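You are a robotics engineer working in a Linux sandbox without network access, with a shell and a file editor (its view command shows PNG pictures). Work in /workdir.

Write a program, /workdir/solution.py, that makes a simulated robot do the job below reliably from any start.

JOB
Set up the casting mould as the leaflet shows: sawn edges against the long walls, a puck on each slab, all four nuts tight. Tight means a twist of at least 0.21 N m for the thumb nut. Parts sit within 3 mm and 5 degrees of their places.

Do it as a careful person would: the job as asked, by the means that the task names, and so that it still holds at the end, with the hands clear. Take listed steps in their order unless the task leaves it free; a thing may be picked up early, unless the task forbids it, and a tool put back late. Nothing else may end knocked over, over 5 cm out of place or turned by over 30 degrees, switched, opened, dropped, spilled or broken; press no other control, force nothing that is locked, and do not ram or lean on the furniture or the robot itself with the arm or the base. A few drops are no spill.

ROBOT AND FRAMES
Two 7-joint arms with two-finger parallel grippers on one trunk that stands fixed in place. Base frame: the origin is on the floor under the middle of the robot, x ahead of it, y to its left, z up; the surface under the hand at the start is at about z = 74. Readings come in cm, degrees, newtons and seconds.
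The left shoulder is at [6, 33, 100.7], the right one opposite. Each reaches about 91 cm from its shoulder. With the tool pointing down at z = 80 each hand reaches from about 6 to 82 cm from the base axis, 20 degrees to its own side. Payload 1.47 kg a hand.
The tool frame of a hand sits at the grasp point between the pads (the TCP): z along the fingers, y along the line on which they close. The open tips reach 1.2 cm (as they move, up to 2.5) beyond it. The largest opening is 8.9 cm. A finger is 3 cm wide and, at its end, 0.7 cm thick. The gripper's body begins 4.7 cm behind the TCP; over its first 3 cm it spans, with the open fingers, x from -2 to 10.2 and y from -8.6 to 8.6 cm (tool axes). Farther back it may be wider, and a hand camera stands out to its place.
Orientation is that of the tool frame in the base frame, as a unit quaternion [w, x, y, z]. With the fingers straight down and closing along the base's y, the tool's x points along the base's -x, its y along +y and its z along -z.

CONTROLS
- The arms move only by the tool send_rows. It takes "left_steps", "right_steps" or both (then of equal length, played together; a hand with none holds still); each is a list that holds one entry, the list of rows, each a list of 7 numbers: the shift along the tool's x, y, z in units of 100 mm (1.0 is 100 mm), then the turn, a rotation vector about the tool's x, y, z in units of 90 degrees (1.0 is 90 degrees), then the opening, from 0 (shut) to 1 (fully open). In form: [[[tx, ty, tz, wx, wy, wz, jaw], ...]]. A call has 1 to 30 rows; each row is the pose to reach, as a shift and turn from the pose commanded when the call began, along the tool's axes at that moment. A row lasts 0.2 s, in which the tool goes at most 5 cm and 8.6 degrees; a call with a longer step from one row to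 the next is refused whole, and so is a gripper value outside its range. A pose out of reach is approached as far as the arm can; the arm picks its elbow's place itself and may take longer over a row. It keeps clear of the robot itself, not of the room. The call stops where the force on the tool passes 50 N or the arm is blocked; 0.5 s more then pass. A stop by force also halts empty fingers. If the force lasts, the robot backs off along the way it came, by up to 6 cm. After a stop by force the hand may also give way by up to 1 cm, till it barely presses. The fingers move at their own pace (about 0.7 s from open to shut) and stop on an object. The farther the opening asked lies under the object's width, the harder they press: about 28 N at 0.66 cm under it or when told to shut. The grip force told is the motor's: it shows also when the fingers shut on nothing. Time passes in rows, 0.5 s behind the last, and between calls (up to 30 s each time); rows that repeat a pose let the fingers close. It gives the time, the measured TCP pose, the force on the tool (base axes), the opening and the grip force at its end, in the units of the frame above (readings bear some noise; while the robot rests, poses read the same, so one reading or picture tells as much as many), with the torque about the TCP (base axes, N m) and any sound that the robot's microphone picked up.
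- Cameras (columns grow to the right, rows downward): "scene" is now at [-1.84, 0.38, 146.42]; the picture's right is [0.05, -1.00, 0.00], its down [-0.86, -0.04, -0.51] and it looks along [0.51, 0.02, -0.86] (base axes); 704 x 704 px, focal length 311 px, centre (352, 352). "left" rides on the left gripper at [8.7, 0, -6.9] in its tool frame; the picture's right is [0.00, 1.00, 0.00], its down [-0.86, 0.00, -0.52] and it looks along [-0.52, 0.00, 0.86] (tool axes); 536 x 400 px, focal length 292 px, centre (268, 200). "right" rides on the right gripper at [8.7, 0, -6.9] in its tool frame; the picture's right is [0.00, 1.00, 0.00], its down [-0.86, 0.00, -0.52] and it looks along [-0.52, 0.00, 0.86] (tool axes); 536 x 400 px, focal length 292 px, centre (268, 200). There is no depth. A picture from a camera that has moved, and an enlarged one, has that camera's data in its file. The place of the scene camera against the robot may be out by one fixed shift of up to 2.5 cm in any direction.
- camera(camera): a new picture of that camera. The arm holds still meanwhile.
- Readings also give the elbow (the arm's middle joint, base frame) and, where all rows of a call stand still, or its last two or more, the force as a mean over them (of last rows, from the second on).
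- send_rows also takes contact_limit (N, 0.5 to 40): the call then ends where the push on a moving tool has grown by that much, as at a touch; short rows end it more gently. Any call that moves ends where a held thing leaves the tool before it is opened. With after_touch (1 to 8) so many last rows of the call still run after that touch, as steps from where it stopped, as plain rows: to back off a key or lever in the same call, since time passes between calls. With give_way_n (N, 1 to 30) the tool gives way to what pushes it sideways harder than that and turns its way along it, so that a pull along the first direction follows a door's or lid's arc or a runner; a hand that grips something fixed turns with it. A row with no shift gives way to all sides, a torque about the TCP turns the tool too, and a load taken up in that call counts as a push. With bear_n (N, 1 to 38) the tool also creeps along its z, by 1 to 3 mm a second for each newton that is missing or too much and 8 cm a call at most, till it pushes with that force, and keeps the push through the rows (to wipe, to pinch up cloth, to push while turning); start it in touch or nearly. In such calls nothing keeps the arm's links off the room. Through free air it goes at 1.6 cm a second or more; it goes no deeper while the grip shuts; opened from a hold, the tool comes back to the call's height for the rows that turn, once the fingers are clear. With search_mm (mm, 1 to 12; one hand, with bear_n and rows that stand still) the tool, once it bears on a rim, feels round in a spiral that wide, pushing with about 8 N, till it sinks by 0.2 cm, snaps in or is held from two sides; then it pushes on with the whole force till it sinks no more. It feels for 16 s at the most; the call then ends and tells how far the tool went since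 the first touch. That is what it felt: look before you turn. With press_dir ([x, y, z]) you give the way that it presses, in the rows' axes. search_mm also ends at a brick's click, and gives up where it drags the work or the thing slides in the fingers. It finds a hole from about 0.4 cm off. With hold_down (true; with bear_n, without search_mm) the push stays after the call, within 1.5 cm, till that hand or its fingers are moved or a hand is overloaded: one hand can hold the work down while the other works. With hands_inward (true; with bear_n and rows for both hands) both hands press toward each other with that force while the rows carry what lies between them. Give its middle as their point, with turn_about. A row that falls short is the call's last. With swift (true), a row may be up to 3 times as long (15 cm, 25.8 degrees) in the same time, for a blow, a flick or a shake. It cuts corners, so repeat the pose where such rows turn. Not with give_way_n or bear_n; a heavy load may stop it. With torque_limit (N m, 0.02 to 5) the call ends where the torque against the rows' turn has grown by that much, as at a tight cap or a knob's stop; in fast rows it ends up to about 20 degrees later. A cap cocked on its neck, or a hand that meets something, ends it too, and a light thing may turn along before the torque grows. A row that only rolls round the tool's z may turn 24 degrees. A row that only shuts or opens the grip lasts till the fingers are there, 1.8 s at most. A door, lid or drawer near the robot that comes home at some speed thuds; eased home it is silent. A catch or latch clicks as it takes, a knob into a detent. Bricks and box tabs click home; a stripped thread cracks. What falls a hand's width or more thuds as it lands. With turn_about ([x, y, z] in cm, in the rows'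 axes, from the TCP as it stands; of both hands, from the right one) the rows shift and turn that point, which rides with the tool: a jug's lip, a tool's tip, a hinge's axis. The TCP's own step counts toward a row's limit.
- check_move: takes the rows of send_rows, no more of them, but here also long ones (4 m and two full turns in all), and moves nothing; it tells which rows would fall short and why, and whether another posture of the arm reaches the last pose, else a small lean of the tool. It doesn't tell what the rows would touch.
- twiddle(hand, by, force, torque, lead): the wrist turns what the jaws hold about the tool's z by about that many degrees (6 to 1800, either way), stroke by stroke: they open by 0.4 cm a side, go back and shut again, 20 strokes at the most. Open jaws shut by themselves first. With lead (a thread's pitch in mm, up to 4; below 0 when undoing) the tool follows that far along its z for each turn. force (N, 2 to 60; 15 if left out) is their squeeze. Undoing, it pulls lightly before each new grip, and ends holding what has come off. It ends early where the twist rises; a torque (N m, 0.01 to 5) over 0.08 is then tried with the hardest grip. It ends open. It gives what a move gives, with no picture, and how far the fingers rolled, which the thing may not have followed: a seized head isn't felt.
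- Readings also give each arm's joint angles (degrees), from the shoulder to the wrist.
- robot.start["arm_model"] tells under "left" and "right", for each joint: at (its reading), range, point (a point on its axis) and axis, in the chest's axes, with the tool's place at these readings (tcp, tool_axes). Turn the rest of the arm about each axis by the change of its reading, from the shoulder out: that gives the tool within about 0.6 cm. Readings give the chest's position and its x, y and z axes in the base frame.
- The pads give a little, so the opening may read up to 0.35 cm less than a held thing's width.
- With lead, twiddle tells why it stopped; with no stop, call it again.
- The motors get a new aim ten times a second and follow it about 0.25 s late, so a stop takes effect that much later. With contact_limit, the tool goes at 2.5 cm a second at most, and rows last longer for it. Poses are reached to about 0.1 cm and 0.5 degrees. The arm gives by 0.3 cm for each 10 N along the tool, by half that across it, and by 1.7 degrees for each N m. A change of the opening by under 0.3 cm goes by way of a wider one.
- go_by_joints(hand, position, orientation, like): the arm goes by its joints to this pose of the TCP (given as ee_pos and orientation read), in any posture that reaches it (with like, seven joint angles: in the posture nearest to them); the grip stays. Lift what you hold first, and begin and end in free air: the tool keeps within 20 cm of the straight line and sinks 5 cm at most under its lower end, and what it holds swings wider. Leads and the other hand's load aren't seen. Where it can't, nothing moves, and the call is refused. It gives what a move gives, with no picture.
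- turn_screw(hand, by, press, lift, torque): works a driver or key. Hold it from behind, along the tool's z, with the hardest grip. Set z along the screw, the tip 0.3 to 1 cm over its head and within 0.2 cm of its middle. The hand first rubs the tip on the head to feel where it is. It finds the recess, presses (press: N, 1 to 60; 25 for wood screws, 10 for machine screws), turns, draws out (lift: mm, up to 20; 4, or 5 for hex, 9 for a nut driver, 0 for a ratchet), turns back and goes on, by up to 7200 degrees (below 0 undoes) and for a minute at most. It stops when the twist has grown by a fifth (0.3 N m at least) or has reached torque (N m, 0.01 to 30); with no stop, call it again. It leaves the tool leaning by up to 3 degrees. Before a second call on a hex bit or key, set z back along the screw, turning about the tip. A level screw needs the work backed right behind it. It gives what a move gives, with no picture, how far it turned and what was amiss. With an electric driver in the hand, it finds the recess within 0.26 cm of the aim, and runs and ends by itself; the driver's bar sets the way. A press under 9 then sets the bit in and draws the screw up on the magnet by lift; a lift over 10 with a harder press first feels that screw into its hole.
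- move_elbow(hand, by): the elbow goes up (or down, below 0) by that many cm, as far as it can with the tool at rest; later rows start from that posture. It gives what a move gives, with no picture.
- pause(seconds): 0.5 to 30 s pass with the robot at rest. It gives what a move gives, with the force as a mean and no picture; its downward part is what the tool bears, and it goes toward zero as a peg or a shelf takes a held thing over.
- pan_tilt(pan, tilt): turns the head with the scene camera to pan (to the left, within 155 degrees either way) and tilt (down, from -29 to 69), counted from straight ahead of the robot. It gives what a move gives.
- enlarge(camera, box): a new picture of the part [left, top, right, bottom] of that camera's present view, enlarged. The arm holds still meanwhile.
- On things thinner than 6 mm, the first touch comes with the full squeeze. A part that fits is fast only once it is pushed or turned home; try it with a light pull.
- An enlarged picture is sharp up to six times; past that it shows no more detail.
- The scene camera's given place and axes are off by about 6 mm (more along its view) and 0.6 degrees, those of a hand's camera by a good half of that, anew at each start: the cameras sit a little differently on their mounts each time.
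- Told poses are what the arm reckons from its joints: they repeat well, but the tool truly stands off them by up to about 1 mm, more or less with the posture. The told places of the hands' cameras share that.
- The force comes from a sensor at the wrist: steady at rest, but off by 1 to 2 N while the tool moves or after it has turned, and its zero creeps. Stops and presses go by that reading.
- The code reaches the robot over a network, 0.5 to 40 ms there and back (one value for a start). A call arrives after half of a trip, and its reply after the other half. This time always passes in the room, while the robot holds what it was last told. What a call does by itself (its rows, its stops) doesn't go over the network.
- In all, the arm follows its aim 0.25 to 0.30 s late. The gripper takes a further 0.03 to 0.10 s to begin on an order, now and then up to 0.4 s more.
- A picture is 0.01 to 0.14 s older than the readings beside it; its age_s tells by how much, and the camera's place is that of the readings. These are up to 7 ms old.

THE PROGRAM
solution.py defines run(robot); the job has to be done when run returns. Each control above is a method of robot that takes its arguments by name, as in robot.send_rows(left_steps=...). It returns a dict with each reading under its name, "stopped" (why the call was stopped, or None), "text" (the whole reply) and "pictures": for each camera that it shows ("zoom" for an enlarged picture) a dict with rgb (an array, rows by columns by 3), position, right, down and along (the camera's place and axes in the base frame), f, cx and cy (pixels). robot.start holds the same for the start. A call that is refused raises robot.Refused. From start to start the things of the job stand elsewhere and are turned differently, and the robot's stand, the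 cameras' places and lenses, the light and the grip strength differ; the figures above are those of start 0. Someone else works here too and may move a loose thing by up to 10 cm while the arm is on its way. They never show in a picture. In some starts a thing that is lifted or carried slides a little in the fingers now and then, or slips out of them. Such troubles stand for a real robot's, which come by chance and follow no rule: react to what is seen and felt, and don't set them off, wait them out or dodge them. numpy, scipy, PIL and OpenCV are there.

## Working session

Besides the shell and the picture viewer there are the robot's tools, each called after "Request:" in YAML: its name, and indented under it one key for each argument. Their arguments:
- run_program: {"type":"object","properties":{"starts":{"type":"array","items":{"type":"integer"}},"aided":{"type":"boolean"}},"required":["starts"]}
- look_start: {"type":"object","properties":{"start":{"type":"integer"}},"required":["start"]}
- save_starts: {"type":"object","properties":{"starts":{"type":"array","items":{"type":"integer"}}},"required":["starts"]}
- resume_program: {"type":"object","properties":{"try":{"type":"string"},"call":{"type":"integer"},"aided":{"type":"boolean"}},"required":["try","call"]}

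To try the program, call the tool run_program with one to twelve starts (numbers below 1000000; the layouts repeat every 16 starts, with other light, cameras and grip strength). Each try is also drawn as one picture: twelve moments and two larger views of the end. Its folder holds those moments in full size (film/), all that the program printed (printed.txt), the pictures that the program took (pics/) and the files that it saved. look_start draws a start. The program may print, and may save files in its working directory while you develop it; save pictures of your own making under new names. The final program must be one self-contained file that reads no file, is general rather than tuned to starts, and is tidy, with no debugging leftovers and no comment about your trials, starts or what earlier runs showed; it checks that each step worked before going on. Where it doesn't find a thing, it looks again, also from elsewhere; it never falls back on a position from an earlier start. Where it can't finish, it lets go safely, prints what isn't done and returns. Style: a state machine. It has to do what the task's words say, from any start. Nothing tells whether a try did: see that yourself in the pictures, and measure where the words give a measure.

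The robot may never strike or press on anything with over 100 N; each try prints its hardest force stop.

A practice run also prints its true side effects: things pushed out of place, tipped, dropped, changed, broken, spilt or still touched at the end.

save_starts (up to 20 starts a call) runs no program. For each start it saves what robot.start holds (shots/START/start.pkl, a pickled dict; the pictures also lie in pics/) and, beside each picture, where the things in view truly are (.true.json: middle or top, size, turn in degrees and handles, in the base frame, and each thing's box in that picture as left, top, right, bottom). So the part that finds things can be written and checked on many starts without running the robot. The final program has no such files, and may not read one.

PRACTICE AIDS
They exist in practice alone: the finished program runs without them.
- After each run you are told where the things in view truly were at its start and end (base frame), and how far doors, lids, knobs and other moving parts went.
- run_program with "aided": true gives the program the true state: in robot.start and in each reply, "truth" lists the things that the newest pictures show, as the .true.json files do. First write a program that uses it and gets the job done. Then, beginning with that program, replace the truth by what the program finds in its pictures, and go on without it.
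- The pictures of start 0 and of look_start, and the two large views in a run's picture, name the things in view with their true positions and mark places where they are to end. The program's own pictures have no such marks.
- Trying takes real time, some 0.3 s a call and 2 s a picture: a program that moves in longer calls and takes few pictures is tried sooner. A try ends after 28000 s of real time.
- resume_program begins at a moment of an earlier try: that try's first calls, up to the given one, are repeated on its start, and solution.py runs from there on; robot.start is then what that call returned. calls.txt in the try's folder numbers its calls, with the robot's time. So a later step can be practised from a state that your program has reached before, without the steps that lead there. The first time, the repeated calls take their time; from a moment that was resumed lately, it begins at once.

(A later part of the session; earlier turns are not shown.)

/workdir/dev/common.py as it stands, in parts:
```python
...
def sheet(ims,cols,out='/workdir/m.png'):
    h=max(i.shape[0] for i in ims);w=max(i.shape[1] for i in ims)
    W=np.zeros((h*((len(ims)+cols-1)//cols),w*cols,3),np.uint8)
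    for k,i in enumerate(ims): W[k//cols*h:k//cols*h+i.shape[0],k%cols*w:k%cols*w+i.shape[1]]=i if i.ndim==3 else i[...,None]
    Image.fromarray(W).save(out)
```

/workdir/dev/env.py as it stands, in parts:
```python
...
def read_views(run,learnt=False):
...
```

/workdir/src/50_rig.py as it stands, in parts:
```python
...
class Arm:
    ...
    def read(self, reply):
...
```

Request:
run_program:
  starts: [16,18,19,20,21,22,23,24,25,26,27,28]

```text
start 16: the program ran to its end; ended at 34 s after 30 calls; force stops 0; side effects: none; picture: runs/008_start16/film.png
truly, at the start (base frame, cm): long mould wall middle [41.1, 44.8, 76.7], turned 142.0 degrees; long mould wall middle [45.5, 31.8, 77.1], turned -180.0 degrees; short mould wall middle [53.5, -38.8, 77.1], turned -90.0 degrees; short mould wall middle [58.9, -49.7, 76.6], turned 159.0 degrees; short mould wall middle [41.9, -49.3, 74.5], turned 99.0 degrees; red live-edge slab middle [38.0, -24.2, 76.3], turned 0.0 degrees; hold-down puck middle [29.1, -1.9, 76.2], turned -152.0 degrees; yellow live-edge slab middle [36.9, -34.3, 76.3], turned 6.0 degrees; hold-down puck middle [27.1, -6.6, 74.8], turned 43.0 degrees; yellow live-edge slab middle [53.0, -24.2, 76.3], turned 0.0 degrees; hold-down puck middle [27.7, -12.9, 74.8], turned -134.0 degrees; red live-edge slab middle [50.6, -32.7, 76.3], turned 12.0 degrees; hold-down puck middle [33.4, -14.6, 76.2], turned 94.0 degrees; clamp bar middle [42.9, 14.9, 76.0], turned -89.0 degrees; clamp bar middle [46.6, 20.0, 77.0], turned 92.0 degrees; thumb nut middle [39.3, 24.9, 76.5], turned 174.0 degrees
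truly, at the end (base frame, cm): long mould wall middle [41.1, 44.8, 76.7], turned 142.0 degrees; long mould wall middle [45.5, 31.8, 77.1], turned -180.0 degrees; short mould wall middle [53.5, -38.8, 77.1], turned -90.0 degrees; short mould wall middle [58.9, -49.7, 76.6], turned 159.0 degrees; short mould wall middle [41.9, -49.3, 74.5], turned 99.0 degrees; red live-edge slab middle [38.0, -24.2, 76.3], turned 0.0 degrees; hold-down puck middle [29.1, -1.9, 76.2], turned -152.0 degrees; yellow live-edge slab middle [36.9, -34.3, 76.3], turned 6.0 degrees; hold-down puck middle [27.1, -6.6, 74.8], turned 43.0 degrees; yellow live-edge slab middle [53.0, -24.2, 76.3], turned 0.0 degrees; hold-down puck middle [27.7, -12.9, 74.8], turned -134.0 degrees; red live-edge slab middle [50.6, -32.7, 76.3], turned 12.0 degrees; hold-down puck middle [33.4, -14.6, 76.2], turned 94.0 degrees; clamp bar middle [42.9, 14.9, 76.0], turned -89.0 degrees; clamp bar middle [46.6, 20.0, 77.0], turned 92.0 degrees; thumb nut middle [39.3, 24.9, 76.5], turned 174.0 degrees
0.65361464 [51.5  -2.5  77.15  0.    0.    0.  ]

start 18: the program ran to its end; ended at 35 s after 30 calls; force stops 0; side effects: none; picture: runs/008_start18/film.png
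truly, at the start (base frame, cm): long mould wall middle [60.9, 52.6, 76.7], turned -16.0 degrees; long mould wall middle [65.5, 41.8, 77.1], turned -180.0 degrees; short mould wall middle [73.5, -28.8, 77.1], turned -90.0 degrees; short mould wall middle [73.6, -38.3, 74.5], turned -88.0 degrees; short mould wall middle [56.2, -35.5, 77.1], turned -101.0 degrees; red live-edge slab middle [58.0, -14.2, 76.3], turned 0.0 degrees; hold-down puck middle [47.8, 8.7, 74.8], turned -52.0 degrees; yellow live-edge slab middle [58.0, -21.7, 76.3], turned 0.0 degrees; hold-down puck middle [57.6, 0.9, 76.2], turned -127.0 degrees; yellow live-edge slab middle [73.0, -14.2, 76.3], turned 0.0 degrees; hold-down puck middle [47.8, -2.4, 75.3], turned 11.0 degrees; red live-edge slab middle [73.0, -21.7, 76.3], turned 0.0 degrees; hold-down puck middle [50.8, -6.5, 76.2], turned 178.0 degrees; clamp bar middle [71.0, 35.5, 77.0], turned -90.0 degrees; clamp bar middle [71.0, 29.5, 77.0], turned -90.0 degrees; thumb nut middle [46.9, 32.6, 75.1], turned -80.0 degrees
truly, at the end (base frame, cm): long mould wall middle [60.9, 52.6, 76.7], turned -16.0 degrees; long mould wall middle [65.5, 41.8, 77.1], turned -180.0 degrees; short mould wall middle [73.5, -28.8, 77.1], turned -90.0 degrees; short mould wall middle [73.6, -38.3, 74.5], turned -88.0 degrees; short mould wall middle [56.2, -35.5, 77.1], turned -101.0 degrees; red live-edge slab middle [58.0, -14.2, 76.3], turned 0.0 degrees; hold-down puck middle [47.8, 8.7, 74.8], turned -52.0 degrees; yellow live-edge slab middle [58.0, -21.7, 76.3], turned 0.0 degrees; hold-down puck middle [57.6, 0.9, 76.2], turned -127.0 degrees; yellow live-edge slab middle [73.0, -14.2, 76.3], turned 0.0 degrees; hold-down puck middle [47.8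, -2.4, 75.3], turned 11.0 degrees; red live-edge slab middle [73.0, -21.7, 76.3], turned 0.0 degrees; hold-down puck middle [50.8, -6.5, 76.2], turned 178.0 degrees; clamp bar middle [71.0, 35.5, 77.0], turned -90.0 degrees; clamp bar middle [71.0, 29.5, 77.0], turned -90.0 degrees; thumb nut middle [46.9, 32.6, 75.1], turned -80.0 degrees
0.6328708 [74.    7.5  77.15  0.    0.    0.  ]

start 19: the program ran to its end; ended at 35 s after 30 calls; force stops 0; side effects: none; picture: runs/008_start19/film.png
truly, at the start (base frame, cm): long mould wall middle [70.2, 55.4, 75.7], turned 5.0 degrees; long mould wall middle [66.2, 44.6, 77.1], turned 11.0 degrees; short mould wall middle [78.5, -28.8, 77.1], turned -90.0 degrees; short mould wall middle [75.6, -40.9, 75.7], turned -111.0 degrees; short mould wall middle [58.7, -36.0, 77.1], turned -91.0 degrees; red live-edge slab middle [63.0, -14.2, 76.3], turned 0.0 degrees; hold-down puck middle [54.4, 12.3, 76.2], turned -150.0 degrees; yellow live-edge slab middle [59.1, -23.7, 76.3], turned 176.0 degrees; hold-down puck middle [60.8, 8.1, 76.2], turned 47.0 degrees; yellow live-edge slab middle [81.9, -12.9, 76.3], turned -167.0 degrees; hold-down puck middle [58.2, 3.0, 76.2], turned -162.0 degrees; red live-edge slab middle [78.0, -21.7, 76.3], turned 0.0 degrees; hold-down puck middle [51.7, -4.5, 75.2], turned 77.0 degrees; clamp bar middle [76.0, 35.5, 77.0], turned -90.0 degrees; clamp bar middle [76.0, 29.5, 77.0], turned -90.0 degrees; thumb nut middle [62.8, 36.5, 76.5], turned 97.0 degrees
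truly, at the end (base frame, cm): long mould wall middle [70.2, 55.4, 75.7], turned 5.0 degrees; long mould wall middle [66.2, 44.6, 77.1], turned 11.0 degrees; short mould wall middle [78.5, -28.8, 77.1], turned -90.0 degrees; short mould wall middle [75.6, -40.9, 75.7], turned -111.0 degrees; short mould wall middle [58.7, -36.0, 77.1], turned -91.0 degrees; red live-edge slab middle [63.0, -14.2, 76.3], turned 0.0 degrees; hold-down puck middle [54.4, 12.3, 76.2], turned -150.0 degrees; yellow live-edge slab middle [59.1, -23.7, 76.3], turned 176.0 degrees; hold-down puck middle [60.8, 8.1, 76.2], turned 47.0 degrees; yellow live-edge slab middle [81.9, -12.9, 76.3], turned -167.0 degrees; hold-down puck middle [58.2, 3.0, 76.2], turned -162.0 degrees; red live-edge slab middle [78.0, -21.7, 76.3], turned 0.0 degrees; hold-down puck middle [51.7, -4.5, 75.2], turned 77.0 degrees; clamp bar middle [76.0, 35.5, 77.0], turned -90.0 degrees; clamp bar middle [76.0, 29.5, 77.0], turned -90.0 degrees; thumb nut middle [62.8, 36.5, 76.5], turned 97.0 degrees
0.6950195 [76.    9.   77.15  0.    0.    0.  ]

start 20: the program ran to its end; ended at 33 s after 30 calls; force stops 0; side effects: none; picture: runs/008_start20/film.png
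truly, at the start (base frame, cm): long mould wall middle [61.7, 52.5, 76.8], turned -21.0 degrees; long mould wall middle [65.5, 41.8, 77.1], turned -180.0 degrees; short mould wall middle [67.4, -36.2, 77.1], turned 174.0 degrees; short mould wall middle [78.1, -41.8, 75.7], turned -129.0 degrees; short mould wall middle [56.0, -37.1, 77.0], turned 27.0 degrees; red live-edge slab middle [58.0, -14.2, 76.3], turned 0.0 degrees; hold-down puck middle [55.5, 6.1, 76.2], turned -8.0 degrees; yellow live-edge slab middle [56.6, -20.4, 76.3], turned 179.0 degrees; hold-down puck middle [55.4, 1.6, 76.2], turned -152.0 degrees; yellow live-edge slab middle [73.0, -14.2, 76.3], turned 0.0 degrees; hold-down puck middle [50.6, -1.3, 76.2], turned 42.0 degrees; red live-edge slab middle [78.9, -27.8, 76.3], turned -83.0 degrees; hold-down puck middle [55.5, -6.9, 76.2], turned -56.0 degrees; clamp bar middle [71.0, 35.5, 77.0], turned -90.0 degrees; clamp bar middle [69.5, 25.4, 76.5], turned -85.0 degrees; thumb nut middle [52.1, 31.8, 76.5], turned -60.0 degrees
truly, at the end (base frame, cm): long mould wall middle [61.7, 52.5, 76.8], turned -21.0 degrees; long mould wall middle [65.5, 41.8, 77.1], turned -180.0 degrees; short mould wall middle [67.4, -36.2, 77.1], turned 174.0 degrees; short mould wall middle [78.1, -41.8, 75.7], turned -129.0 degrees; short mould wall middle [56.0, -37.1, 77.0], turned 27.0 degrees; red live-edge slab middle [58.0, -14.2, 76.3], turned 0.0 degrees; hold-down puck middle [55.5, 6.1, 76.2], turned -8.0 degrees; yellow live-edge slab middle [56.6, -20.4, 76.3], turned 179.0 degrees; hold-down puck middle [55.4, 1.6, 76.2], turned -152.0 degrees; yellow live-edge slab middle [73.0, -14.2, 76.3], turned 0.0 degrees; hold-down puck middle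 [50.6, -1.3, 76.2], turned 42.0 degrees; red live-edge slab middle [78.9, -27.8, 76.3], turned -83.0 degrees; hold-down puck middle [55.5, -6.9, 76.2], turned -56.0 degrees; clamp bar middle [71.0, 35.5, 77.0], turned -90.0 degrees; clamp bar middle [69.5, 25.4, 76.5], turned -85.0 degrees; thumb nut middle [52.1, 31.8, 76.5], turned -60.0 degrees
0.7025918 [73.5   7.5  77.15  0.    0.    0.  ]

start 21: the program ran to its end; ended at 33 s after 30 calls; force stops 0; side effects: none; picture: runs/008_start21/film.png
truly, at the start (base frame, cm): long mould wall middle [67.6, 45.1, 75.2], turned -175.0 degrees; long mould wall middle [67.5, 33.0, 77.1], turned 2.0 degrees; short mould wall middle [73.5, -38.8, 77.1], turned -90.0 degrees; short mould wall middle [60.3, -49.5, 75.4], turned 90.0 degrees; short mould wall middle [52.8, -44.7, 77.1], turned -164.0 degrees; red live-edge slab middle [58.0, -24.2, 76.3], turned 0.0 degrees; hold-down puck middle [58.3, 1.3, 76.2], turned -59.0 degrees; yellow live-edge slab middle [58.0, -31.7, 76.3], turned 0.0 degrees; hold-down puck middle [52.4, -1.0, 76.2], turned -146.0 degrees; yellow live-edge slab middle [73.0, -24.2, 76.3], turned 0.0 degrees; hold-down puck middle [51.9, -9.4, 76.2], turned -90.0 degrees; red live-edge slab middle [76.5, -32.4, 76.3], turned -8.0 degrees; hold-down puck middle [47.0, -19.1, 74.8], turned -28.0 degrees; clamp bar middle [71.0, 25.5, 77.0], turned -90.0 degrees; clamp bar middle [71.0, 19.5, 77.0], turned -90.0 degrees; thumb nut middle [47.1, 29.7, 75.1], turned 110.0 degrees
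truly, at the end (base frame, cm): long mould wall middle [67.6, 45.1, 75.2], turned -175.0 degrees; long mould wall middle [67.5, 33.0, 77.1], turned 2.0 degrees; short mould wall middle [73.5, -38.8, 77.1], turned -90.0 degrees; short mould wall middle [60.3, -49.5, 75.4], turned 90.0 degrees; short mould wall middle [52.8, -44.7, 77.1], turned -164.0 degrees; red live-edge slab middle [58.0, -24.2, 76.3], turned 0.0 degrees; hold-down puck middle [58.3, 1.3, 76.2], turned -59.0 degrees; yellow live-edge slab middle [58.0, -31.7, 76.3], turned 0.0 degrees; hold-down puck middle [52.4, -1.0, 76.2], turned -146.0 degrees; yellow live-edge slab middle [73.0, -24.2, 76.3], turned 0.0 degrees; hold-down puck middle [51.9, -9.4, 76.2], turned -90.0 degrees; red live-edge slab middle [76.5, -32.4, 76.3], turned -8.0 degrees; hold-down puck middle [47.0, -19.1, 74.8], turned -28.0 degrees; clamp bar middle [71.0, 25.5, 77.0], turned -90.0 degrees; clamp bar middle [71.0, 19.5, 77.0], turned -90.0 degrees; thumb nut middle [47.1, 29.7, 75.1], turned 110.0 degrees
0.65055513 [71.5  -3.   77.15  0.    0.    0.  ]

start 22: the program ran to its end; ended at 34 s after 30 calls; force stops 0; side effects: none; picture: runs/008_start22/film.png
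truly, at the start (base frame, cm): long mould wall middle [73.8, 50.3, 75.2], turned 175.0 degrees; long mould wall middle [70.5, 36.8, 77.1], turned 180.0 degrees; short mould wall middle [78.5, -33.8, 77.1], turned -90.0 degrees; short mould wall middle [81.2, -44.4, 74.5], turned 106.0 degrees; short mould wall middle [67.9, -44.0, 76.7], turned -180.0 degrees; red live-edge slab middle [67.9, -18.6, 76.3], turned 178.0 degrees; hold-down puck middle [59.9, 3.7, 76.2], turned -41.0 degrees; yellow live-edge slab middle [58.7, -31.5, 76.3], turned 175.0 degrees; hold-down puck middle [55.0, 1.9, 76.2], turned -151.0 degrees; yellow live-edge slab middle [82.1, -18.2, 76.3], turned -179.0 degrees; hold-down puck middle [55.5, -8.3, 76.2], turned 89.0 degrees; red live-edge slab middle [78.0, -26.7, 76.3], turned 0.0 degrees; hold-down puck middle [54.3, -12.3, 76.2], turned -101.0 degrees; clamp bar middle [76.0, 30.5, 77.0], turned -90.0 degrees; clamp bar middle [76.0, 24.5, 77.0], turned -90.0 degrees; thumb nut middle [52.1, 30.0, 75.3], turned 92.0 degrees
truly, at the end (base frame, cm): long mould wall middle [73.8, 50.3, 75.2], turned 175.0 degrees; long mould wall middle [70.5, 36.8, 77.1], turned 180.0 degrees; short mould wall middle [78.5, -33.8, 77.1], turned -90.0 degrees; short mould wall middle [81.2, -44.4, 74.5], turned 106.0 degrees; short mould wall middle [67.9, -44.0, 76.7], turned -180.0 degrees; red live-edge slab middle [67.9, -18.6, 76.3], turned 178.0 degrees; hold-down puck middle [59.9, 3.7, 76.2], turned -41.0 degrees; yellow live-edge slab middle [58.7, -31.5, 76.3], turned 175.0 degrees; hold-down puck middle [55.0, 1.9, 76.2], turned -151.0 degrees; yellow live-edge slab middle [82.1, -18.2, 76.3], turned -179.0 degrees; hold-down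 puck middle [55.5, -8.3, 76.2], turned 89.0 degrees; red live-edge slab middle [78.0, -26.7, 76.3], turned 0.0 degrees; hold-down puck middle [54.3, -12.3, 76.2], turned -101.0 degrees; clamp bar middle [76.0, 30.5, 77.0], turned -90.0 degrees; clamp bar middle [76.0, 24.5, 77.0], turned -90.0 degrees; thumb nut middle [52.1, 30.0, 75.3], turned 92.0 degrees
0.66940004 [78.    1.   77.15  0.    0.    0.  ]

start 23: the program ran to its end; ended at 34 s after 30 calls; force stops 0; side effects: none; picture: runs/008_start23/film.png
truly, at the start (base frame, cm): long mould wall middle [65.5, 37.5, 77.1], turned -180.0 degrees; long mould wall middle [65.5, 31.8, 77.1], turned -180.0 degrees; short mould wall middle [73.5, -38.8, 77.1], turned -90.0 degrees; short mould wall middle [66.9, -49.9, 75.3], turned -90.0 degrees; short mould wall middle [46.6, -42.8, 74.5], turned 5.0 degrees; red live-edge slab middle [58.0, -24.2, 76.3], turned 0.0 degrees; hold-down puck middle [57.2, 1.0, 76.2], turned 157.0 degrees; yellow live-edge slab middle [58.6, -35.6, 76.3], turned 159.0 degrees; hold-down puck middle [46.6, -1.7, 75.2], turned -88.0 degrees; yellow live-edge slab middle [75.3, -22.7, 76.3], turned 14.0 degrees; hold-down puck middle [50.5, -10.4, 76.2], turned -136.0 degrees; red live-edge slab middle [73.0, -31.7, 76.3], turned 0.0 degrees; hold-down puck middle [47.6, -15.3, 74.8], turned -170.0 degrees; clamp bar middle [75.7, 24.7, 77.0], turned -111.0 degrees; clamp bar middle [74.5, 15.6, 76.0], turned -89.0 degrees; thumb nut middle [58.4, 24.7, 76.5], turned -61.0 degrees
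truly, at the end (base frame, cm): long mould wall middle [65.5, 37.5, 77.1], turned -180.0 degrees; long mould wall middle [65.5, 31.8, 77.1], turned -180.0 degrees; short mould wall middle [73.5, -38.8, 77.1], turned -90.0 degrees; short mould wall middle [66.9, -49.9, 75.3], turned -90.0 degrees; short mould wall middle [46.6, -42.8, 74.5], turned 5.0 degrees; red live-edge slab middle [58.0, -24.2, 76.3], turned 0.0 degrees; hold-down puck middle [57.2, 1.0, 76.2], turned 157.0 degrees; yellow live-edge slab middle [58.6, -35.6, 76.3], turned 159.0 degrees; hold-down puck middle [46.6, -1.7, 75.2], turned -88.0 degrees; yellow live-edge slab middle [75.3, -22.7, 76.3], turned 14.0 degrees; hold-down puck middle [50.5, -10.4, 76.2], turned -136.0 degrees; red live-edge slab middle [73.0, -31.7, 76.3], turned 0.0 degrees; hold-down puck middle [47.6, -15.3, 74.8], turned -170.0 degrees; clamp bar middle [75.7, 24.7, 77.0], turned -111.0 degrees; clamp bar middle [74.5, 15.6, 76.0], turned -89.0 degrees; thumb nut middle [58.4, 24.7, 76.5], turned -61.0 degrees
0.6989238 [71.   -2.   77.15  0.    0.    0.  ]

start 24: the program ran to its end; ended at 38 s after 30 calls; force stops 0; side effects: none; picture: runs/008_start24/film.png
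truly, at the start (base frame, cm): long mould wall middle [70.5, 47.5, 77.1], turned -180.0 degrees; long mould wall middle [70.5, 41.8, 77.1], turned -180.0 degrees; short mould wall middle [78.5, -28.8, 77.1], turned -90.0 degrees; short mould wall middle [79.1, -35.4, 77.1], turned 89.0 degrees; short mould wall middle [57.8, -40.0, 74.5], turned -108.0 degrees; red live-edge slab middle [63.0, -14.2, 76.3], turned 0.0 degrees; hold-down puck middle [55.0, 10.1, 76.2], turned -17.0 degrees; yellow live-edge slab middle [60.3, -24.6, 76.3], turned -162.0 degrees; hold-down puck middle [56.0, 3.0, 76.2], turned -75.0 degrees; yellow live-edge slab middle [78.0, -14.2, 76.3], turned 0.0 degrees; hold-down puck middle [60.7, -3.2, 76.2], turned -101.0 degrees; red live-edge slab middle [78.0, -21.7, 76.3], turned 0.0 degrees; hold-down puck middle [54.2, -10.9, 76.2], turned -7.0 degrees; clamp bar middle [76.0, 35.5, 77.0], turned -90.0 degrees; clamp bar middle [76.0, 29.5, 77.0], turned -90.0 degrees; thumb nut middle [62.2, 31.6, 76.5], turned 156.0 degrees
truly, at the end (base frame, cm): long mould wall middle [70.5, 47.5, 77.1], turned -180.0 degrees; long mould wall middle [70.5, 41.8, 77.1], turned -180.0 degrees; short mould wall middle [78.5, -28.8, 77.1], turned -90.0 degrees; short mould wall middle [79.1, -35.4, 77.1], turned 89.0 degrees; short mould wall middle [57.8, -40.0, 74.5], turned -108.0 degrees; red live-edge slab middle [63.0, -14.2, 76.3], turned 0.0 degrees; hold-down puck middle [55.0, 10.1, 76.2], turned -17.0 degrees; yellow live-edge slab middle [60.3, -24.6, 76.3], turned -162.0 degrees; hold-down puck middle [56.0, 3.0, 76.2], turned -75.0 degrees; yellow live-edge slab middle [78.0, -14.2, 76.3], turned 0.0 degrees; hold-down puck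 middle [60.7, -3.2, 76.2], turned -101.0 degrees; red live-edge slab middle [78.0, -21.7, 76.3], turned 0.0 degrees; hold-down puck middle [54.2, -10.9, 76.2], turned -7.0 degrees; clamp bar middle [76.0, 35.5, 77.0], turned -90.0 degrees; clamp bar middle [76.0, 29.5, 77.0], turned -90.0 degrees; thumb nut middle [62.2, 31.6, 76.5], turned 156.0 degrees
0.6852159 [76.5   7.   77.15  0.    0.    0.  ]

start 25: the program ran to its end; ended at 37 s after 30 calls; force stops 0; side effects: none; picture: runs/008_start25/film.png
truly, at the start (base frame, cm): long mould wall middle [70.4, 47.0, 76.6], turned -45.0 degrees; long mould wall middle [70.5, 31.8, 77.1], turned -180.0 degrees; short mould wall middle [78.5, -38.8, 77.1], turned -90.0 degrees; short mould wall middle [70.0, -51.1, 75.7], turned -62.0 degrees; short mould wall middle [58.6, -46.9, 77.0], turned -167.0 degrees; red live-edge slab middle [58.4, -21.5, 76.3], turned 90.0 degrees; hold-down puck middle [53.0, 2.0, 75.2], turned -85.0 degrees; yellow live-edge slab middle [63.1, -35.0, 76.3], turned 0.0 degrees; hold-down puck middle [52.8, -6.2, 75.4], turned 101.0 degrees; yellow live-edge slab middle [78.0, -24.2, 76.3], turned 0.0 degrees; hold-down puck middle [54.8, -12.2, 76.2], turned -37.0 degrees; red live-edge slab middle [78.0, -31.7, 76.3], turned 0.0 degrees; hold-down puck middle [52.8, -18.7, 75.3], turned 98.0 degrees; clamp bar middle [76.0, 25.5, 77.0], turned -90.0 degrees; clamp bar middle [76.0, 19.5, 77.0], turned -90.0 degrees; thumb nut middle [51.9, 28.4, 75.3], turned 153.0 degrees
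truly, at the end (base frame, cm): long mould wall middle [70.4, 47.0, 76.6], turned -45.0 degrees; long mould wall middle [70.5, 31.8, 77.1], turned -180.0 degrees; short mould wall middle [78.5, -38.8, 77.1], turned -90.0 degrees; short mould wall middle [70.0, -51.1, 75.7], turned -62.0 degrees; short mould wall middle [58.6, -46.9, 77.0], turned -167.0 degrees; red live-edge slab middle [58.4, -21.5, 76.3], turned 90.0 degrees; hold-down puck middle [53.0, 2.0, 75.2], turned -85.0 degrees; yellow live-edge slab middle [63.1, -35.0, 76.3], turned 0.0 degrees; hold-down puck middle [52.8, -6.2, 75.4], turned 101.0 degrees; yellow live-edge slab middle [78.0, -24.2, 76.3], turned 0.0 degrees; hold-down puck middle [54.8, -12.2, 76.2], turned -37.0 degrees; red live-edge slab middle [78.0, -31.7, 76.3], turned 0.0 degrees; hold-down puck middle [52.8, -18.7, 75.3], turned 98.0 degrees; clamp bar middle [76.0, 25.5, 77.0], turned -90.0 degrees; clamp bar middle [76.0, 19.5, 77.0], turned -90.0 degrees; thumb nut middle [51.9, 28.4, 75.3], turned 153.0 degrees
0.6277975 [79.   -4.   77.15  0.    0.    0.  ]

start 26: the program ran to its end; ended at 35 s after 30 calls; force stops 0; side effects: none; picture: runs/008_start26/film.png
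truly, at the start (base frame, cm): long mould wall middle [74.4, 30.7, 77.1], turned 1.0 degrees; long mould wall middle [65.5, 26.8, 77.1], turned -180.0 degrees; short mould wall middle [73.5, -43.8, 77.1], turned -90.0 degrees; short mould wall middle [68.2, -54.7, 76.6], turned -13.0 degrees; short mould wall middle [59.5, -53.4, 76.7], turned 151.0 degrees; red live-edge slab middle [58.0, -29.2, 76.3], turned 0.0 degrees; hold-down puck middle [49.4, -7.4, 76.2], turned -173.0 degrees; yellow live-edge slab middle [58.0, -36.7, 76.3], turned 0.0 degrees; hold-down puck middle [58.1, -11.4, 76.2], turned 76.0 degrees; yellow live-edge slab middle [73.0, -29.2, 76.3], turned 0.0 degrees; hold-down puck middle [46.9, -15.8, 74.8], turned -110.0 degrees; red live-edge slab middle [73.0, -36.7, 76.3], turned 0.0 degrees; hold-down puck middle [51.1, -23.9, 76.2], turned 73.0 degrees; clamp bar middle [71.0, 20.5, 77.0], turned -90.0 degrees; clamp bar middle [71.0, 14.5, 77.0], turned -90.0 degrees; thumb nut middle [54.0, 20.5, 76.5], turned -90.0 degrees
truly, at the end (base frame, cm): long mould wall middle [74.4, 30.7, 77.1], turned 1.0 degrees; long mould wall middle [65.5, 26.8, 77.1], turned -180.0 degrees; short mould wall middle [73.5, -43.8, 77.1], turned -90.0 degrees; short mould wall middle [68.2, -54.7, 76.6], turned -13.0 degrees; short mould wall middle [59.5, -53.4, 76.7], turned 151.0 degrees; red live-edge slab middle [58.0, -29.2, 76.3], turned 0.0 degrees; hold-down puck middle [49.4, -7.4, 76.2], turned -173.0 degrees; yellow live-edge slab middle [58.0, -36.7, 76.3], turned 0.0 degrees; hold-down puck middle [58.1, -11.4, 76.2], turned 76.0 degrees; yellow live-edge slab middle [73.0, -29.2, 76.3], turned 0.0 degrees; hold-down puck middle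 [46.9, -15.8, 74.8], turned -110.0 degrees; red live-edge slab middle [73.0, -36.7, 76.3], turned 0.0 degrees; hold-down puck middle [51.1, -23.9, 76.2], turned 73.0 degrees; clamp bar middle [71.0, 20.5, 77.0], turned -90.0 degrees; clamp bar middle [71.0, 14.5, 77.0], turned -90.0 degrees; thumb nut middle [54.0, 20.5, 76.5], turned -90.0 degrees
0.6956023 [72.   -9.   77.15  0.    0.    0.  ]

start 27: the program ran to its end; ended at 33 s after 30 calls; force stops 0; side effects: none; picture: runs/008_start27/film.png
truly, at the start (base frame, cm): long mould wall middle [67.9, 45.3, 77.1], turned 13.0 degrees; long mould wall middle [65.5, 36.8, 77.1], turned -180.0 degrees; short mould wall middle [73.5, -33.8, 77.1], turned -90.0 degrees; short mould wall middle [83.2, -37.5, 75.7], turned -5.0 degrees; short mould wall middle [56.6, -45.5, 74.5], turned 96.0 degrees; red live-edge slab middle [54.6, -17.6, 76.3], turned -175.0 degrees; hold-down puck middle [52.7, 9.4, 76.2], turned 72.0 degrees; yellow live-edge slab middle [58.3, -29.4, 76.3], turned 18.0 degrees; hold-down puck middle [49.6, 1.8, 76.2], turned -95.0 degrees; yellow live-edge slab middle [73.0, -19.2, 76.3], turned 0.0 degrees; hold-down puck middle [49.8, -4.7, 76.2], turned 69.0 degrees; red live-edge slab middle [73.0, -26.7, 76.3], turned 0.0 degrees; hold-down puck middle [54.0, -12.5, 76.2], turned -90.0 degrees; clamp bar middle [71.0, 30.5, 77.0], turned -90.0 degrees; clamp bar middle [71.0, 24.5, 77.0], turned -90.0 degrees; thumb nut middle [49.2, 28.3, 76.5], turned 107.0 degrees
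truly, at the end (base frame, cm): long mould wall middle [67.9, 45.3, 77.1], turned 13.0 degrees; long mould wall middle [65.5, 36.8, 77.1], turned -180.0 degrees; short mould wall middle [73.5, -33.8, 77.1], turned -90.0 degrees; short mould wall middle [83.2, -37.5, 75.7], turned -5.0 degrees; short mould wall middle [56.6, -45.5, 74.5], turned 96.0 degrees; red live-edge slab middle [54.6, -17.6, 76.3], turned -175.0 degrees; hold-down puck middle [52.7, 9.4, 76.2], turned 72.0 degrees; yellow live-edge slab middle [58.3, -29.4, 76.3], turned 18.0 degrees; hold-down puck middle [49.6, 1.8, 76.2], turned -95.0 degrees; yellow live-edge slab middle [73.0, -19.2, 76.3], turned 0.0 degrees; hold-down puck middle [49.8, -4.7, 76.2], turned 69.0 degrees; red live-edge slab middle [73.0, -26.7, 76.3], turned 0.0 degrees; hold-down puck middle [54.0, -12.5, 76.2], turned -90.0 degrees; clamp bar middle [71.0, 30.5, 77.0], turned -90.0 degrees; clamp bar middle [71.0, 24.5, 77.0], turned -90.0 degrees; thumb nut middle [49.2, 28.3, 76.5], turned 107.0 degrees
0.64113414 [75.    3.5  77.15  0.    0.    0.  ]

start 28: the program crashed; ended at 28 s after 28 calls; force stops 0; side effects: none; picture: runs/008_start28/film.png
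truly, at the start (base frame, cm): long mould wall middle [66.5, 35.0, 77.1], turned -14.0 degrees; long mould wall middle [60.5, 26.8, 77.1], turned -180.0 degrees; short mould wall middle [68.5, -43.8, 77.1], turned -90.0 degrees; short mould wall middle [63.4, -53.2, 76.8], turned -168.0 degrees; short mould wall middle [53.9, -53.8, 76.7], turned 29.0 degrees; red live-edge slab middle [53.0, -29.2, 76.3], turned 0.0 degrees; hold-down puck middle [42.6, -1.5, 74.8], turned 8.0 degrees; yellow live-edge slab middle [53.0, -36.7, 76.3], turned 0.0 degrees; hold-down puck middle [49.2, -7.1, 76.2], turned -130.0 degrees; yellow live-edge slab middle [68.0, -29.2, 76.3], turned 0.0 degrees; hold-down puck middle [52.3, -15.5, 76.2], turned -92.0 degrees; red live-edge slab middle [75.4, -37.2, 76.3], turned -168.0 degrees; hold-down puck middle [41.7, -28.7, 75.2], turned 107.0 degrees; clamp bar middle [66.0, 20.5, 77.0], turned -90.0 degrees; clamp bar middle [66.0, 14.5, 77.0], turned -90.0 degrees; thumb nut middle [51.6, 17.9, 76.5], turned 89.0 degrees
truly, at the end (base frame, cm): long mould wall middle [66.5, 35.0, 77.1], turned -14.0 degrees; long mould wall middle [60.5, 26.8, 77.1], turned -180.0 degrees; short mould wall middle [68.5, -43.8, 77.1], turned -90.0 degrees; short mould wall middle [63.4, -53.2, 76.8], turned -168.0 degrees; short mould wall middle [53.9, -53.8, 76.7], turned 29.0 degrees; red live-edge slab middle [53.0, -29.2, 76.3], turned 0.0 degrees; hold-down puck middle [42.6, -1.5, 74.8], turned 8.0 degrees; yellow live-edge slab middle [53.0, -36.7, 76.3], turned 0.0 degrees; hold-down puck middle [49.2, -7.1, 76.2], turned -130.0 degrees; yellow live-edge slab middle [68.0, -29.2, 76.3], turned 0.0 degrees; hold-down puck middle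 [52.3, -15.5, 76.2], turned -92.0 degrees; red live-edge slab middle [75.4, -37.2, 76.3], turned -168.0 degrees; hold-down puck middle [41.7, -28.7, 75.2], turned 107.0 degrees; clamp bar middle [66.0, 20.5, 77.0], turned -90.0 degrees; clamp bar middle [66.0, 14.5, 77.0], turned -90.0 degrees; thumb nut middle [51.6, 17.9, 76.5], turned 89.0 degrees
0.6778405 [66.5  -7.5  77.15  0.    0.    0.  ]
front no free way for the right hand 0.31425658791993905
Traceback (most recent call last):
  File "solution.py", line 1028, in run
    rig.travel(a,a.rest,ob,85)
    ~~~~~~~~~~^^^^^^^^^^^^^^^^
  File "solution.py", line 939, in travel
    raise Trouble(f"no free way for the {arm.name} hand")
<run_path>.Trouble: no free way for the right hand
```

Request:
run_program:
  starts: [29,30,31]

```text
start 29: the program crashed; ended at 15 s after 17 calls; force stops 0; side effects: none; picture: runs/009_start29/film.png
truly, at the start (base frame, cm): long mould wall middle [60.5, 52.5, 77.1], turned 180.0 degrees; long mould wall middle [60.5, 46.8, 77.1], turned 180.0 degrees; short mould wall middle [68.5, -23.8, 77.1], turned -90.0 degrees; short mould wall middle [60.9, -35.7, 76.4], turned -47.0 degrees; short mould wall middle [52.5, -26.0, 77.1], turned -90.0 degrees; red live-edge slab middle [53.0, -9.2, 76.3], turned 0.0 degrees; hold-down puck middle [44.4, 13.6, 76.2], turned 104.0 degrees; yellow live-edge slab middle [53.0, -16.7, 76.3], turned 0.0 degrees; hold-down puck middle [44.2, 7.4, 76.2], turned -129.0 degrees; yellow live-edge slab middle [71.7, -8.5, 76.3], turned 18.0 degrees; hold-down puck middle [53.9, 3.5, 76.2], turned -90.0 degrees; red live-edge slab middle [68.0, -16.7, 76.3], turned 0.0 degrees; hold-down puck middle [41.3, -6.6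, 75.2], turned 100.0 degrees; clamp bar middle [66.0, 40.5, 77.0], turned -90.0 degrees; clamp bar middle [66.0, 34.5, 77.0], turned -90.0 degrees; thumb nut middle [42.6, 36.7, 75.3], turned 8.0 degrees
truly, at the end (base frame, cm): long mould wall middle [60.5, 52.5, 77.1], turned 180.0 degrees; long mould wall middle [60.5, 46.8, 77.1], turned 180.0 degrees; short mould wall middle [68.5, -23.8, 77.1], turned -90.0 degrees; short mould wall middle [60.9, -35.7, 76.4], turned -47.0 degrees; short mould wall middle [52.5, -26.0, 77.1], turned -90.0 degrees; red live-edge slab middle [53.0, -9.2, 76.3], turned 0.0 degrees; hold-down puck middle [44.4, 13.6, 76.2], turned 104.0 degrees; yellow live-edge slab middle [53.0, -16.7, 76.3], turned 0.0 degrees; hold-down puck middle [44.2, 7.4, 76.2], turned -129.0 degrees; yellow live-edge slab middle [71.7, -8.5, 76.3], turned 18.0 degrees; hold-down puck middle [53.9, 3.5, 76.2], turned -90.0 degrees; red live-edge slab middle [68.0, -16.7, 76.3], turned 0.0 degrees; hold-down puck middle [41.3, -6.6, 75.2], turned 100.0 degrees; clamp bar middle [66.0, 40.5, 77.0], turned -90.0 degrees; clamp bar middle [66.0, 34.5, 77.0], turned -90.0 degrees; thumb nut middle [42.6, 36.7, 75.3], turned 8.0 degrees
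0.70569545 [67.   11.5  77.15  0.    0.    0.  ]
front no free way for the left hand 0.45414182019681487
Traceback (most recent call last):
  File "solution.py", line 1028, in run
    rig.travel(a,a.rest,ob,85)
    ~~~~~~~~~~^^^^^^^^^^^^^^^^
  File "solution.py", line 939, in travel
    raise Trouble(f"no free way for the {arm.name} hand")
<run_path>.Trouble: no free way for the left hand

start 30: the program crashed; ended at 28 s after 28 calls; force stops 0; side effects: none; picture: runs/009_start30/film.png
truly, at the start (base frame, cm): long mould wall middle [60.5, 37.5, 77.1], turned -180.0 degrees; long mould wall middle [62.2, 30.2, 77.1], turned -1.0 degrees; short mould wall middle [68.5, -38.8, 77.1], turned -90.0 degrees; short mould wall middle [61.4, -50.4, 75.3], turned 90.0 degrees; short mould wall middle [52.5, -41.0, 77.1], turned -90.0 degrees; red live-edge slab middle [53.0, -24.2, 76.3], turned 0.0 degrees; hold-down puck middle [45.1, 4.8, 76.2], turned 86.0 degrees; yellow live-edge slab middle [50.1, -32.2, 76.3], turned 153.0 degrees; hold-down puck middle [41.3, -1.1, 74.8], turned 141.0 degrees; yellow live-edge slab middle [69.8, -24.0, 76.3], turned -3.0 degrees; hold-down puck middle [53.4, -13.4, 76.2], turned 46.0 degrees; red live-edge slab middle [66.9, -32.8, 76.3], turned -6.0 degrees; hold-down puck middle [46.6, -19.1, 76.2], turned 9.0 degrees; clamp bar middle [66.0, 25.5, 77.0], turned -90.0 degrees; clamp bar middle [66.0, 19.5, 77.0], turned -90.0 degrees; thumb nut middle [53.4, 25.4, 76.5], turned 76.0 degrees
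truly, at the end (base frame, cm): long mould wall middle [60.5, 37.5, 77.1], turned -180.0 degrees; long mould wall middle [62.2, 30.2, 77.1], turned -1.0 degrees; short mould wall middle [68.5, -38.8, 77.1], turned -90.0 degrees; short mould wall middle [61.4, -50.4, 75.3], turned 90.0 degrees; short mould wall middle [52.5, -41.0, 77.1], turned -90.0 degrees; red live-edge slab middle [53.0, -24.2, 76.3], turned 0.0 degrees; hold-down puck middle [45.1, 4.8, 76.2], turned 86.0 degrees; yellow live-edge slab middle [50.1, -32.2, 76.3], turned 153.0 degrees; hold-down puck middle [41.3, -1.1, 74.8], turned 141.0 degrees; yellow live-edge slab middle [69.8, -24.0, 76.3], turned -3.0 degrees; hold-down puck middle [53.4, -13.4, 76.2], turned 46.0 degrees; red live-edge slab middle [66.9, -32.8, 76.3], turned -6.0 degrees; hold-down puck middle [46.6, -19.1, 76.2], turned 9.0 degrees; clamp bar middle [66.0, 25.5, 77.0], turned -90.0 degrees; clamp bar middle [66.0, 19.5, 77.0], turned -90.0 degrees; thumb nut middle [53.4, 25.4, 76.5], turned 76.0 degrees
0.6666732 [69.   -3.5  77.15  0.    0.    0.  ]
front no free way for the right hand 0.1506902436331551
Traceback (most recent call last):
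  File "solution.py", line 1028, in run
    rig.travel(a,a.rest,ob,85)
    ~~~~~~~~~~^^^^^^^^^^^^^^^^
  File "solution.py", line 939, in travel
    raise Trouble(f"no free way for the {arm.name} hand")
<run_path>.Trouble: no free way for the right hand

start 31: the program ran to its end; ended at 37 s after 30 calls; force stops 0; side effects: none; picture: runs/009_start31/film.png
truly, at the start (base frame, cm): long mould wall middle [70.5, 37.5, 77.1], turned -180.0 degrees; long mould wall middle [70.5, 31.8, 77.1], turned -180.0 degrees; short mould wall middle [78.5, -38.8, 77.1], turned -90.0 degrees; short mould wall middle [78.5, -51.1, 76.4], turned 133.0 degrees; short mould wall middle [56.3, -49.4, 74.5], turned 63.0 degrees; red live-edge slab middle [63.0, -24.2, 76.3], turned 0.0 degrees; hold-down puck middle [51.3, -1.0, 74.8], turned 66.0 degrees; yellow live-edge slab middle [63.0, -31.7, 76.3], turned 0.0 degrees; hold-down puck middle [57.4, -10.7, 76.2], turned -124.0 degrees; yellow live-edge slab middle [78.0, -24.2, 76.3], turned 0.0 degrees; hold-down puck middle [52.8, -12.7, 74.8], turned -143.0 degrees; red live-edge slab middle [78.0, -31.7, 76.3], turned 0.0 degrees; hold-down puck middle [63.1, -15.9, 76.2], turned 107.0 degrees; clamp bar middle [76.0, 25.5, 77.0], turned -90.0 degrees; clamp bar middle [76.0, 19.5, 77.0], turned -90.0 degrees; thumb nut middle [52.3, 27.6, 75.3], turned 105.0 degrees
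truly, at the end (base frame, cm): long mould wall middle [70.5, 37.5, 77.1], turned -180.0 degrees; long mould wall middle [70.5, 31.8, 77.1], turned -180.0 degrees; short mould wall middle [78.5, -38.8, 77.1], turned -90.0 degrees; short mould wall middle [78.5, -51.1, 76.4], turned 133.0 degrees; short mould wall middle [56.3, -49.4, 74.5], turned 63.0 degrees; red live-edge slab middle [63.0, -24.2, 76.3], turned 0.0 degrees; hold-down puck middle [51.3, -1.0, 74.8], turned 66.0 degrees; yellow live-edge slab middle [63.0, -31.7, 76.3], turned 0.0 degrees; hold-down puck middle [57.4, -10.7, 76.2], turned -124.0 degrees; yellow live-edge slab middle [78.0, -24.2, 76.3], turned 0.0 degrees; hold-down puck middle [52.8, -12.7, 74.8], turned -143.0 degrees; red live-edge slab middle [78.0, -31.7, 76.3], turned 0.0 degrees; hold-down puck middle [63.1, -15.9, 76.2], turned 107.0 degrees; clamp bar middle [76.0, 25.5, 77.0], turned -90.0 degrees; clamp bar middle [76.0, 19.5, 77.0], turned -90.0 degrees; thumb nut middle [52.3, 27.6, 75.3], turned 105.0 degrees
0.6506095 [77.5  -5.5  77.15  0.    0.    0.  ]
```

```bash
cd /workdir/dev; cat > t7.py <<'E'
exec(open('env.py').read())
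V,c=read_views('008_start22')
sheet([cv2.resize(v.raw,None,fx=.9,fy=.9) if v.camera.name!='scene' else cv2.resize(v.raw,(360,360),interpolation=cv2.INTER_AREA) for v in V],4)
E
python3 t7.py
```

```text
(no output)
```

View /workdir/m.png

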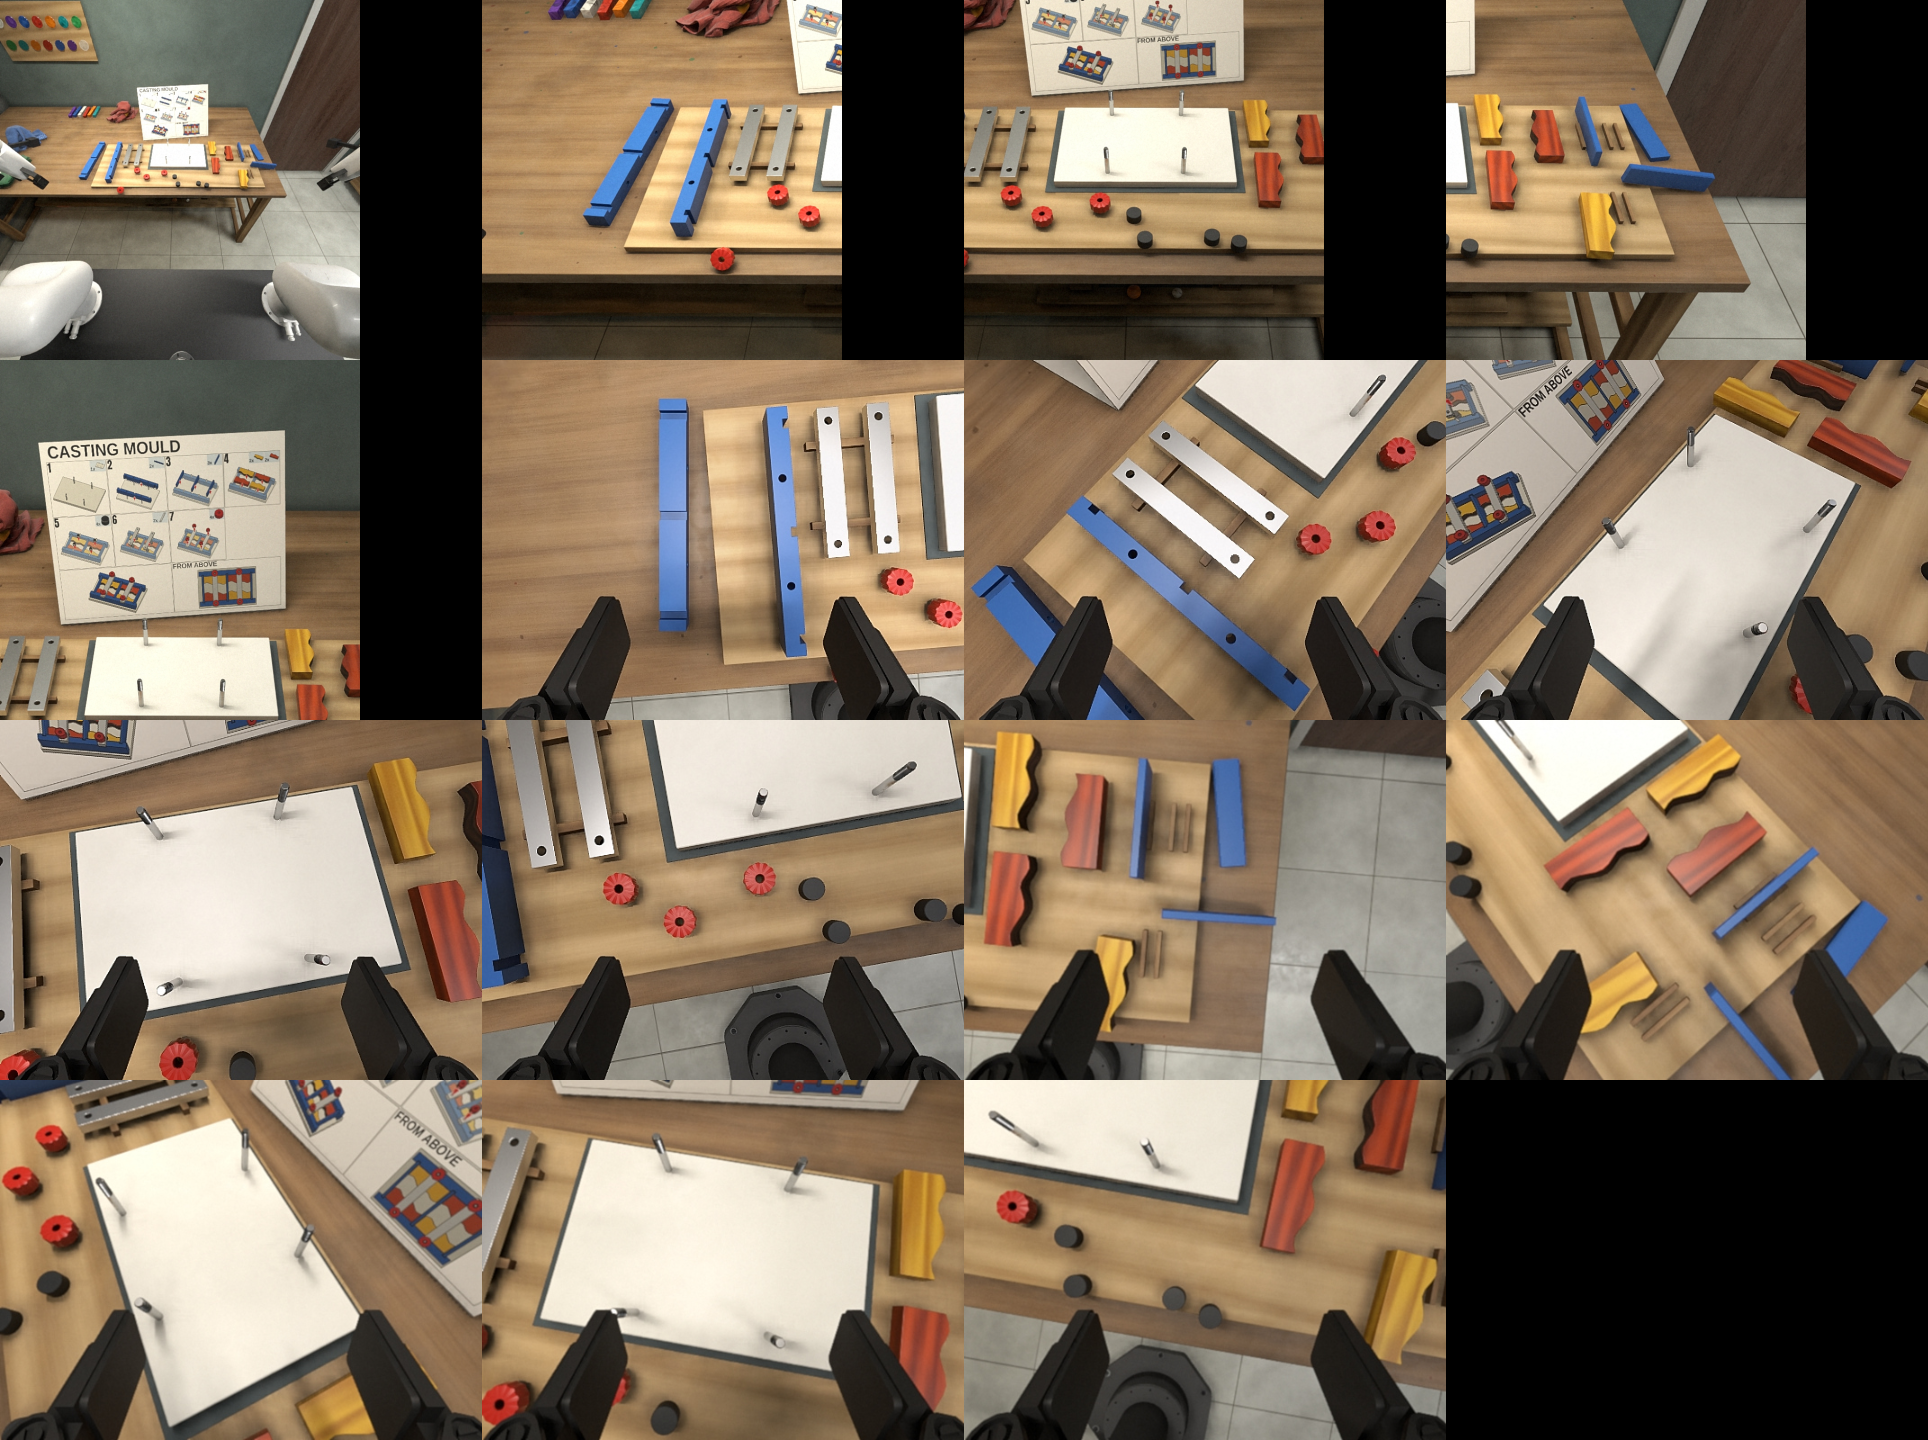

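```bash
cd /workdir; for r in 008_start28 009_start29 009_start30; do grep -v "view\|PRINT" runs/$r/trace.txt | sed 's/ f \[.*gap/ gap/' | cut -c1-220 | tail -2; done; cat runs/00[89]*/trace.txt | grep -o 'q \[.*\]' | tr -d 'q[]' | awk '$6<12' | head -30
```

```text
#24 26s   > r 6r  p [ 60.64 -18.82  90.68] z [ 0.47  0.67 -0.58] gap 8.88 0.0 q [  27   12  -24  127   92   43 -124]
#26 28s   > r 8r  p [56.92 -8.66 91.68] z [ 0.66  0.12 -0.74] gap 8.88 0.1 q [  50   18  -13  111  131  -20 -108]
#13 12s   > l 6r  p [61.24 22.89 90.72] z [ 0.47 -0.67 -0.57] gap 8.88 0.2 q [  18   12  -21  126   88   47 -124]
#15 15s   > l 8r  p [57.34 12.69 91.68] z [ 0.66 -0.12 -0.74] gap 8.88 0.2 q [  48   14  -14  116  128  -17 -109]
#24 25s   > r 6r  p [ 63.08 -14.82  90.73] z [ 0.46  0.67 -0.58] gap 8.88 0.1 q [  24   16  -16  121   93   39 -121]
#26 27s   > r 8r  p [59.46 -4.76 91.58] z [ 0.66  0.12 -0.74] gap 8.88 0.1 q [  35   26    9  101  120  -28 -100]
 105 -46 -88 146  23  10 -90
  92 -47 -81 156  21   2 -85
 114  11 -53 131 119 -27 -75
 121 -17 -45 144 128 -59 -60
   84  -66  -59  118  125  -94 -166
  73  28 -47 119  49   3 -21
  66  28 -41 116  49   3 -24
  76  28 -48 120  53   3 -23
  88  34 -58 119  54   7 -17
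  72  41 -48 104  46  11 -10
  92  41 -60 113  51  11  -7
  90  35 -58 119  54   7 -15
  68  31 -44 113  48   6 -20
  68  38 -45 105  47   9 -15
  78  25 -50 124  52   2 -24
  78  35 -51 113  50   7 -16
   50   18  -13  111  131  -20 -108
   48   14  -14  116  128  -17 -109
   35   26    9  101  120  -28 -100
  69  34 -45 110  46   8 -17
```

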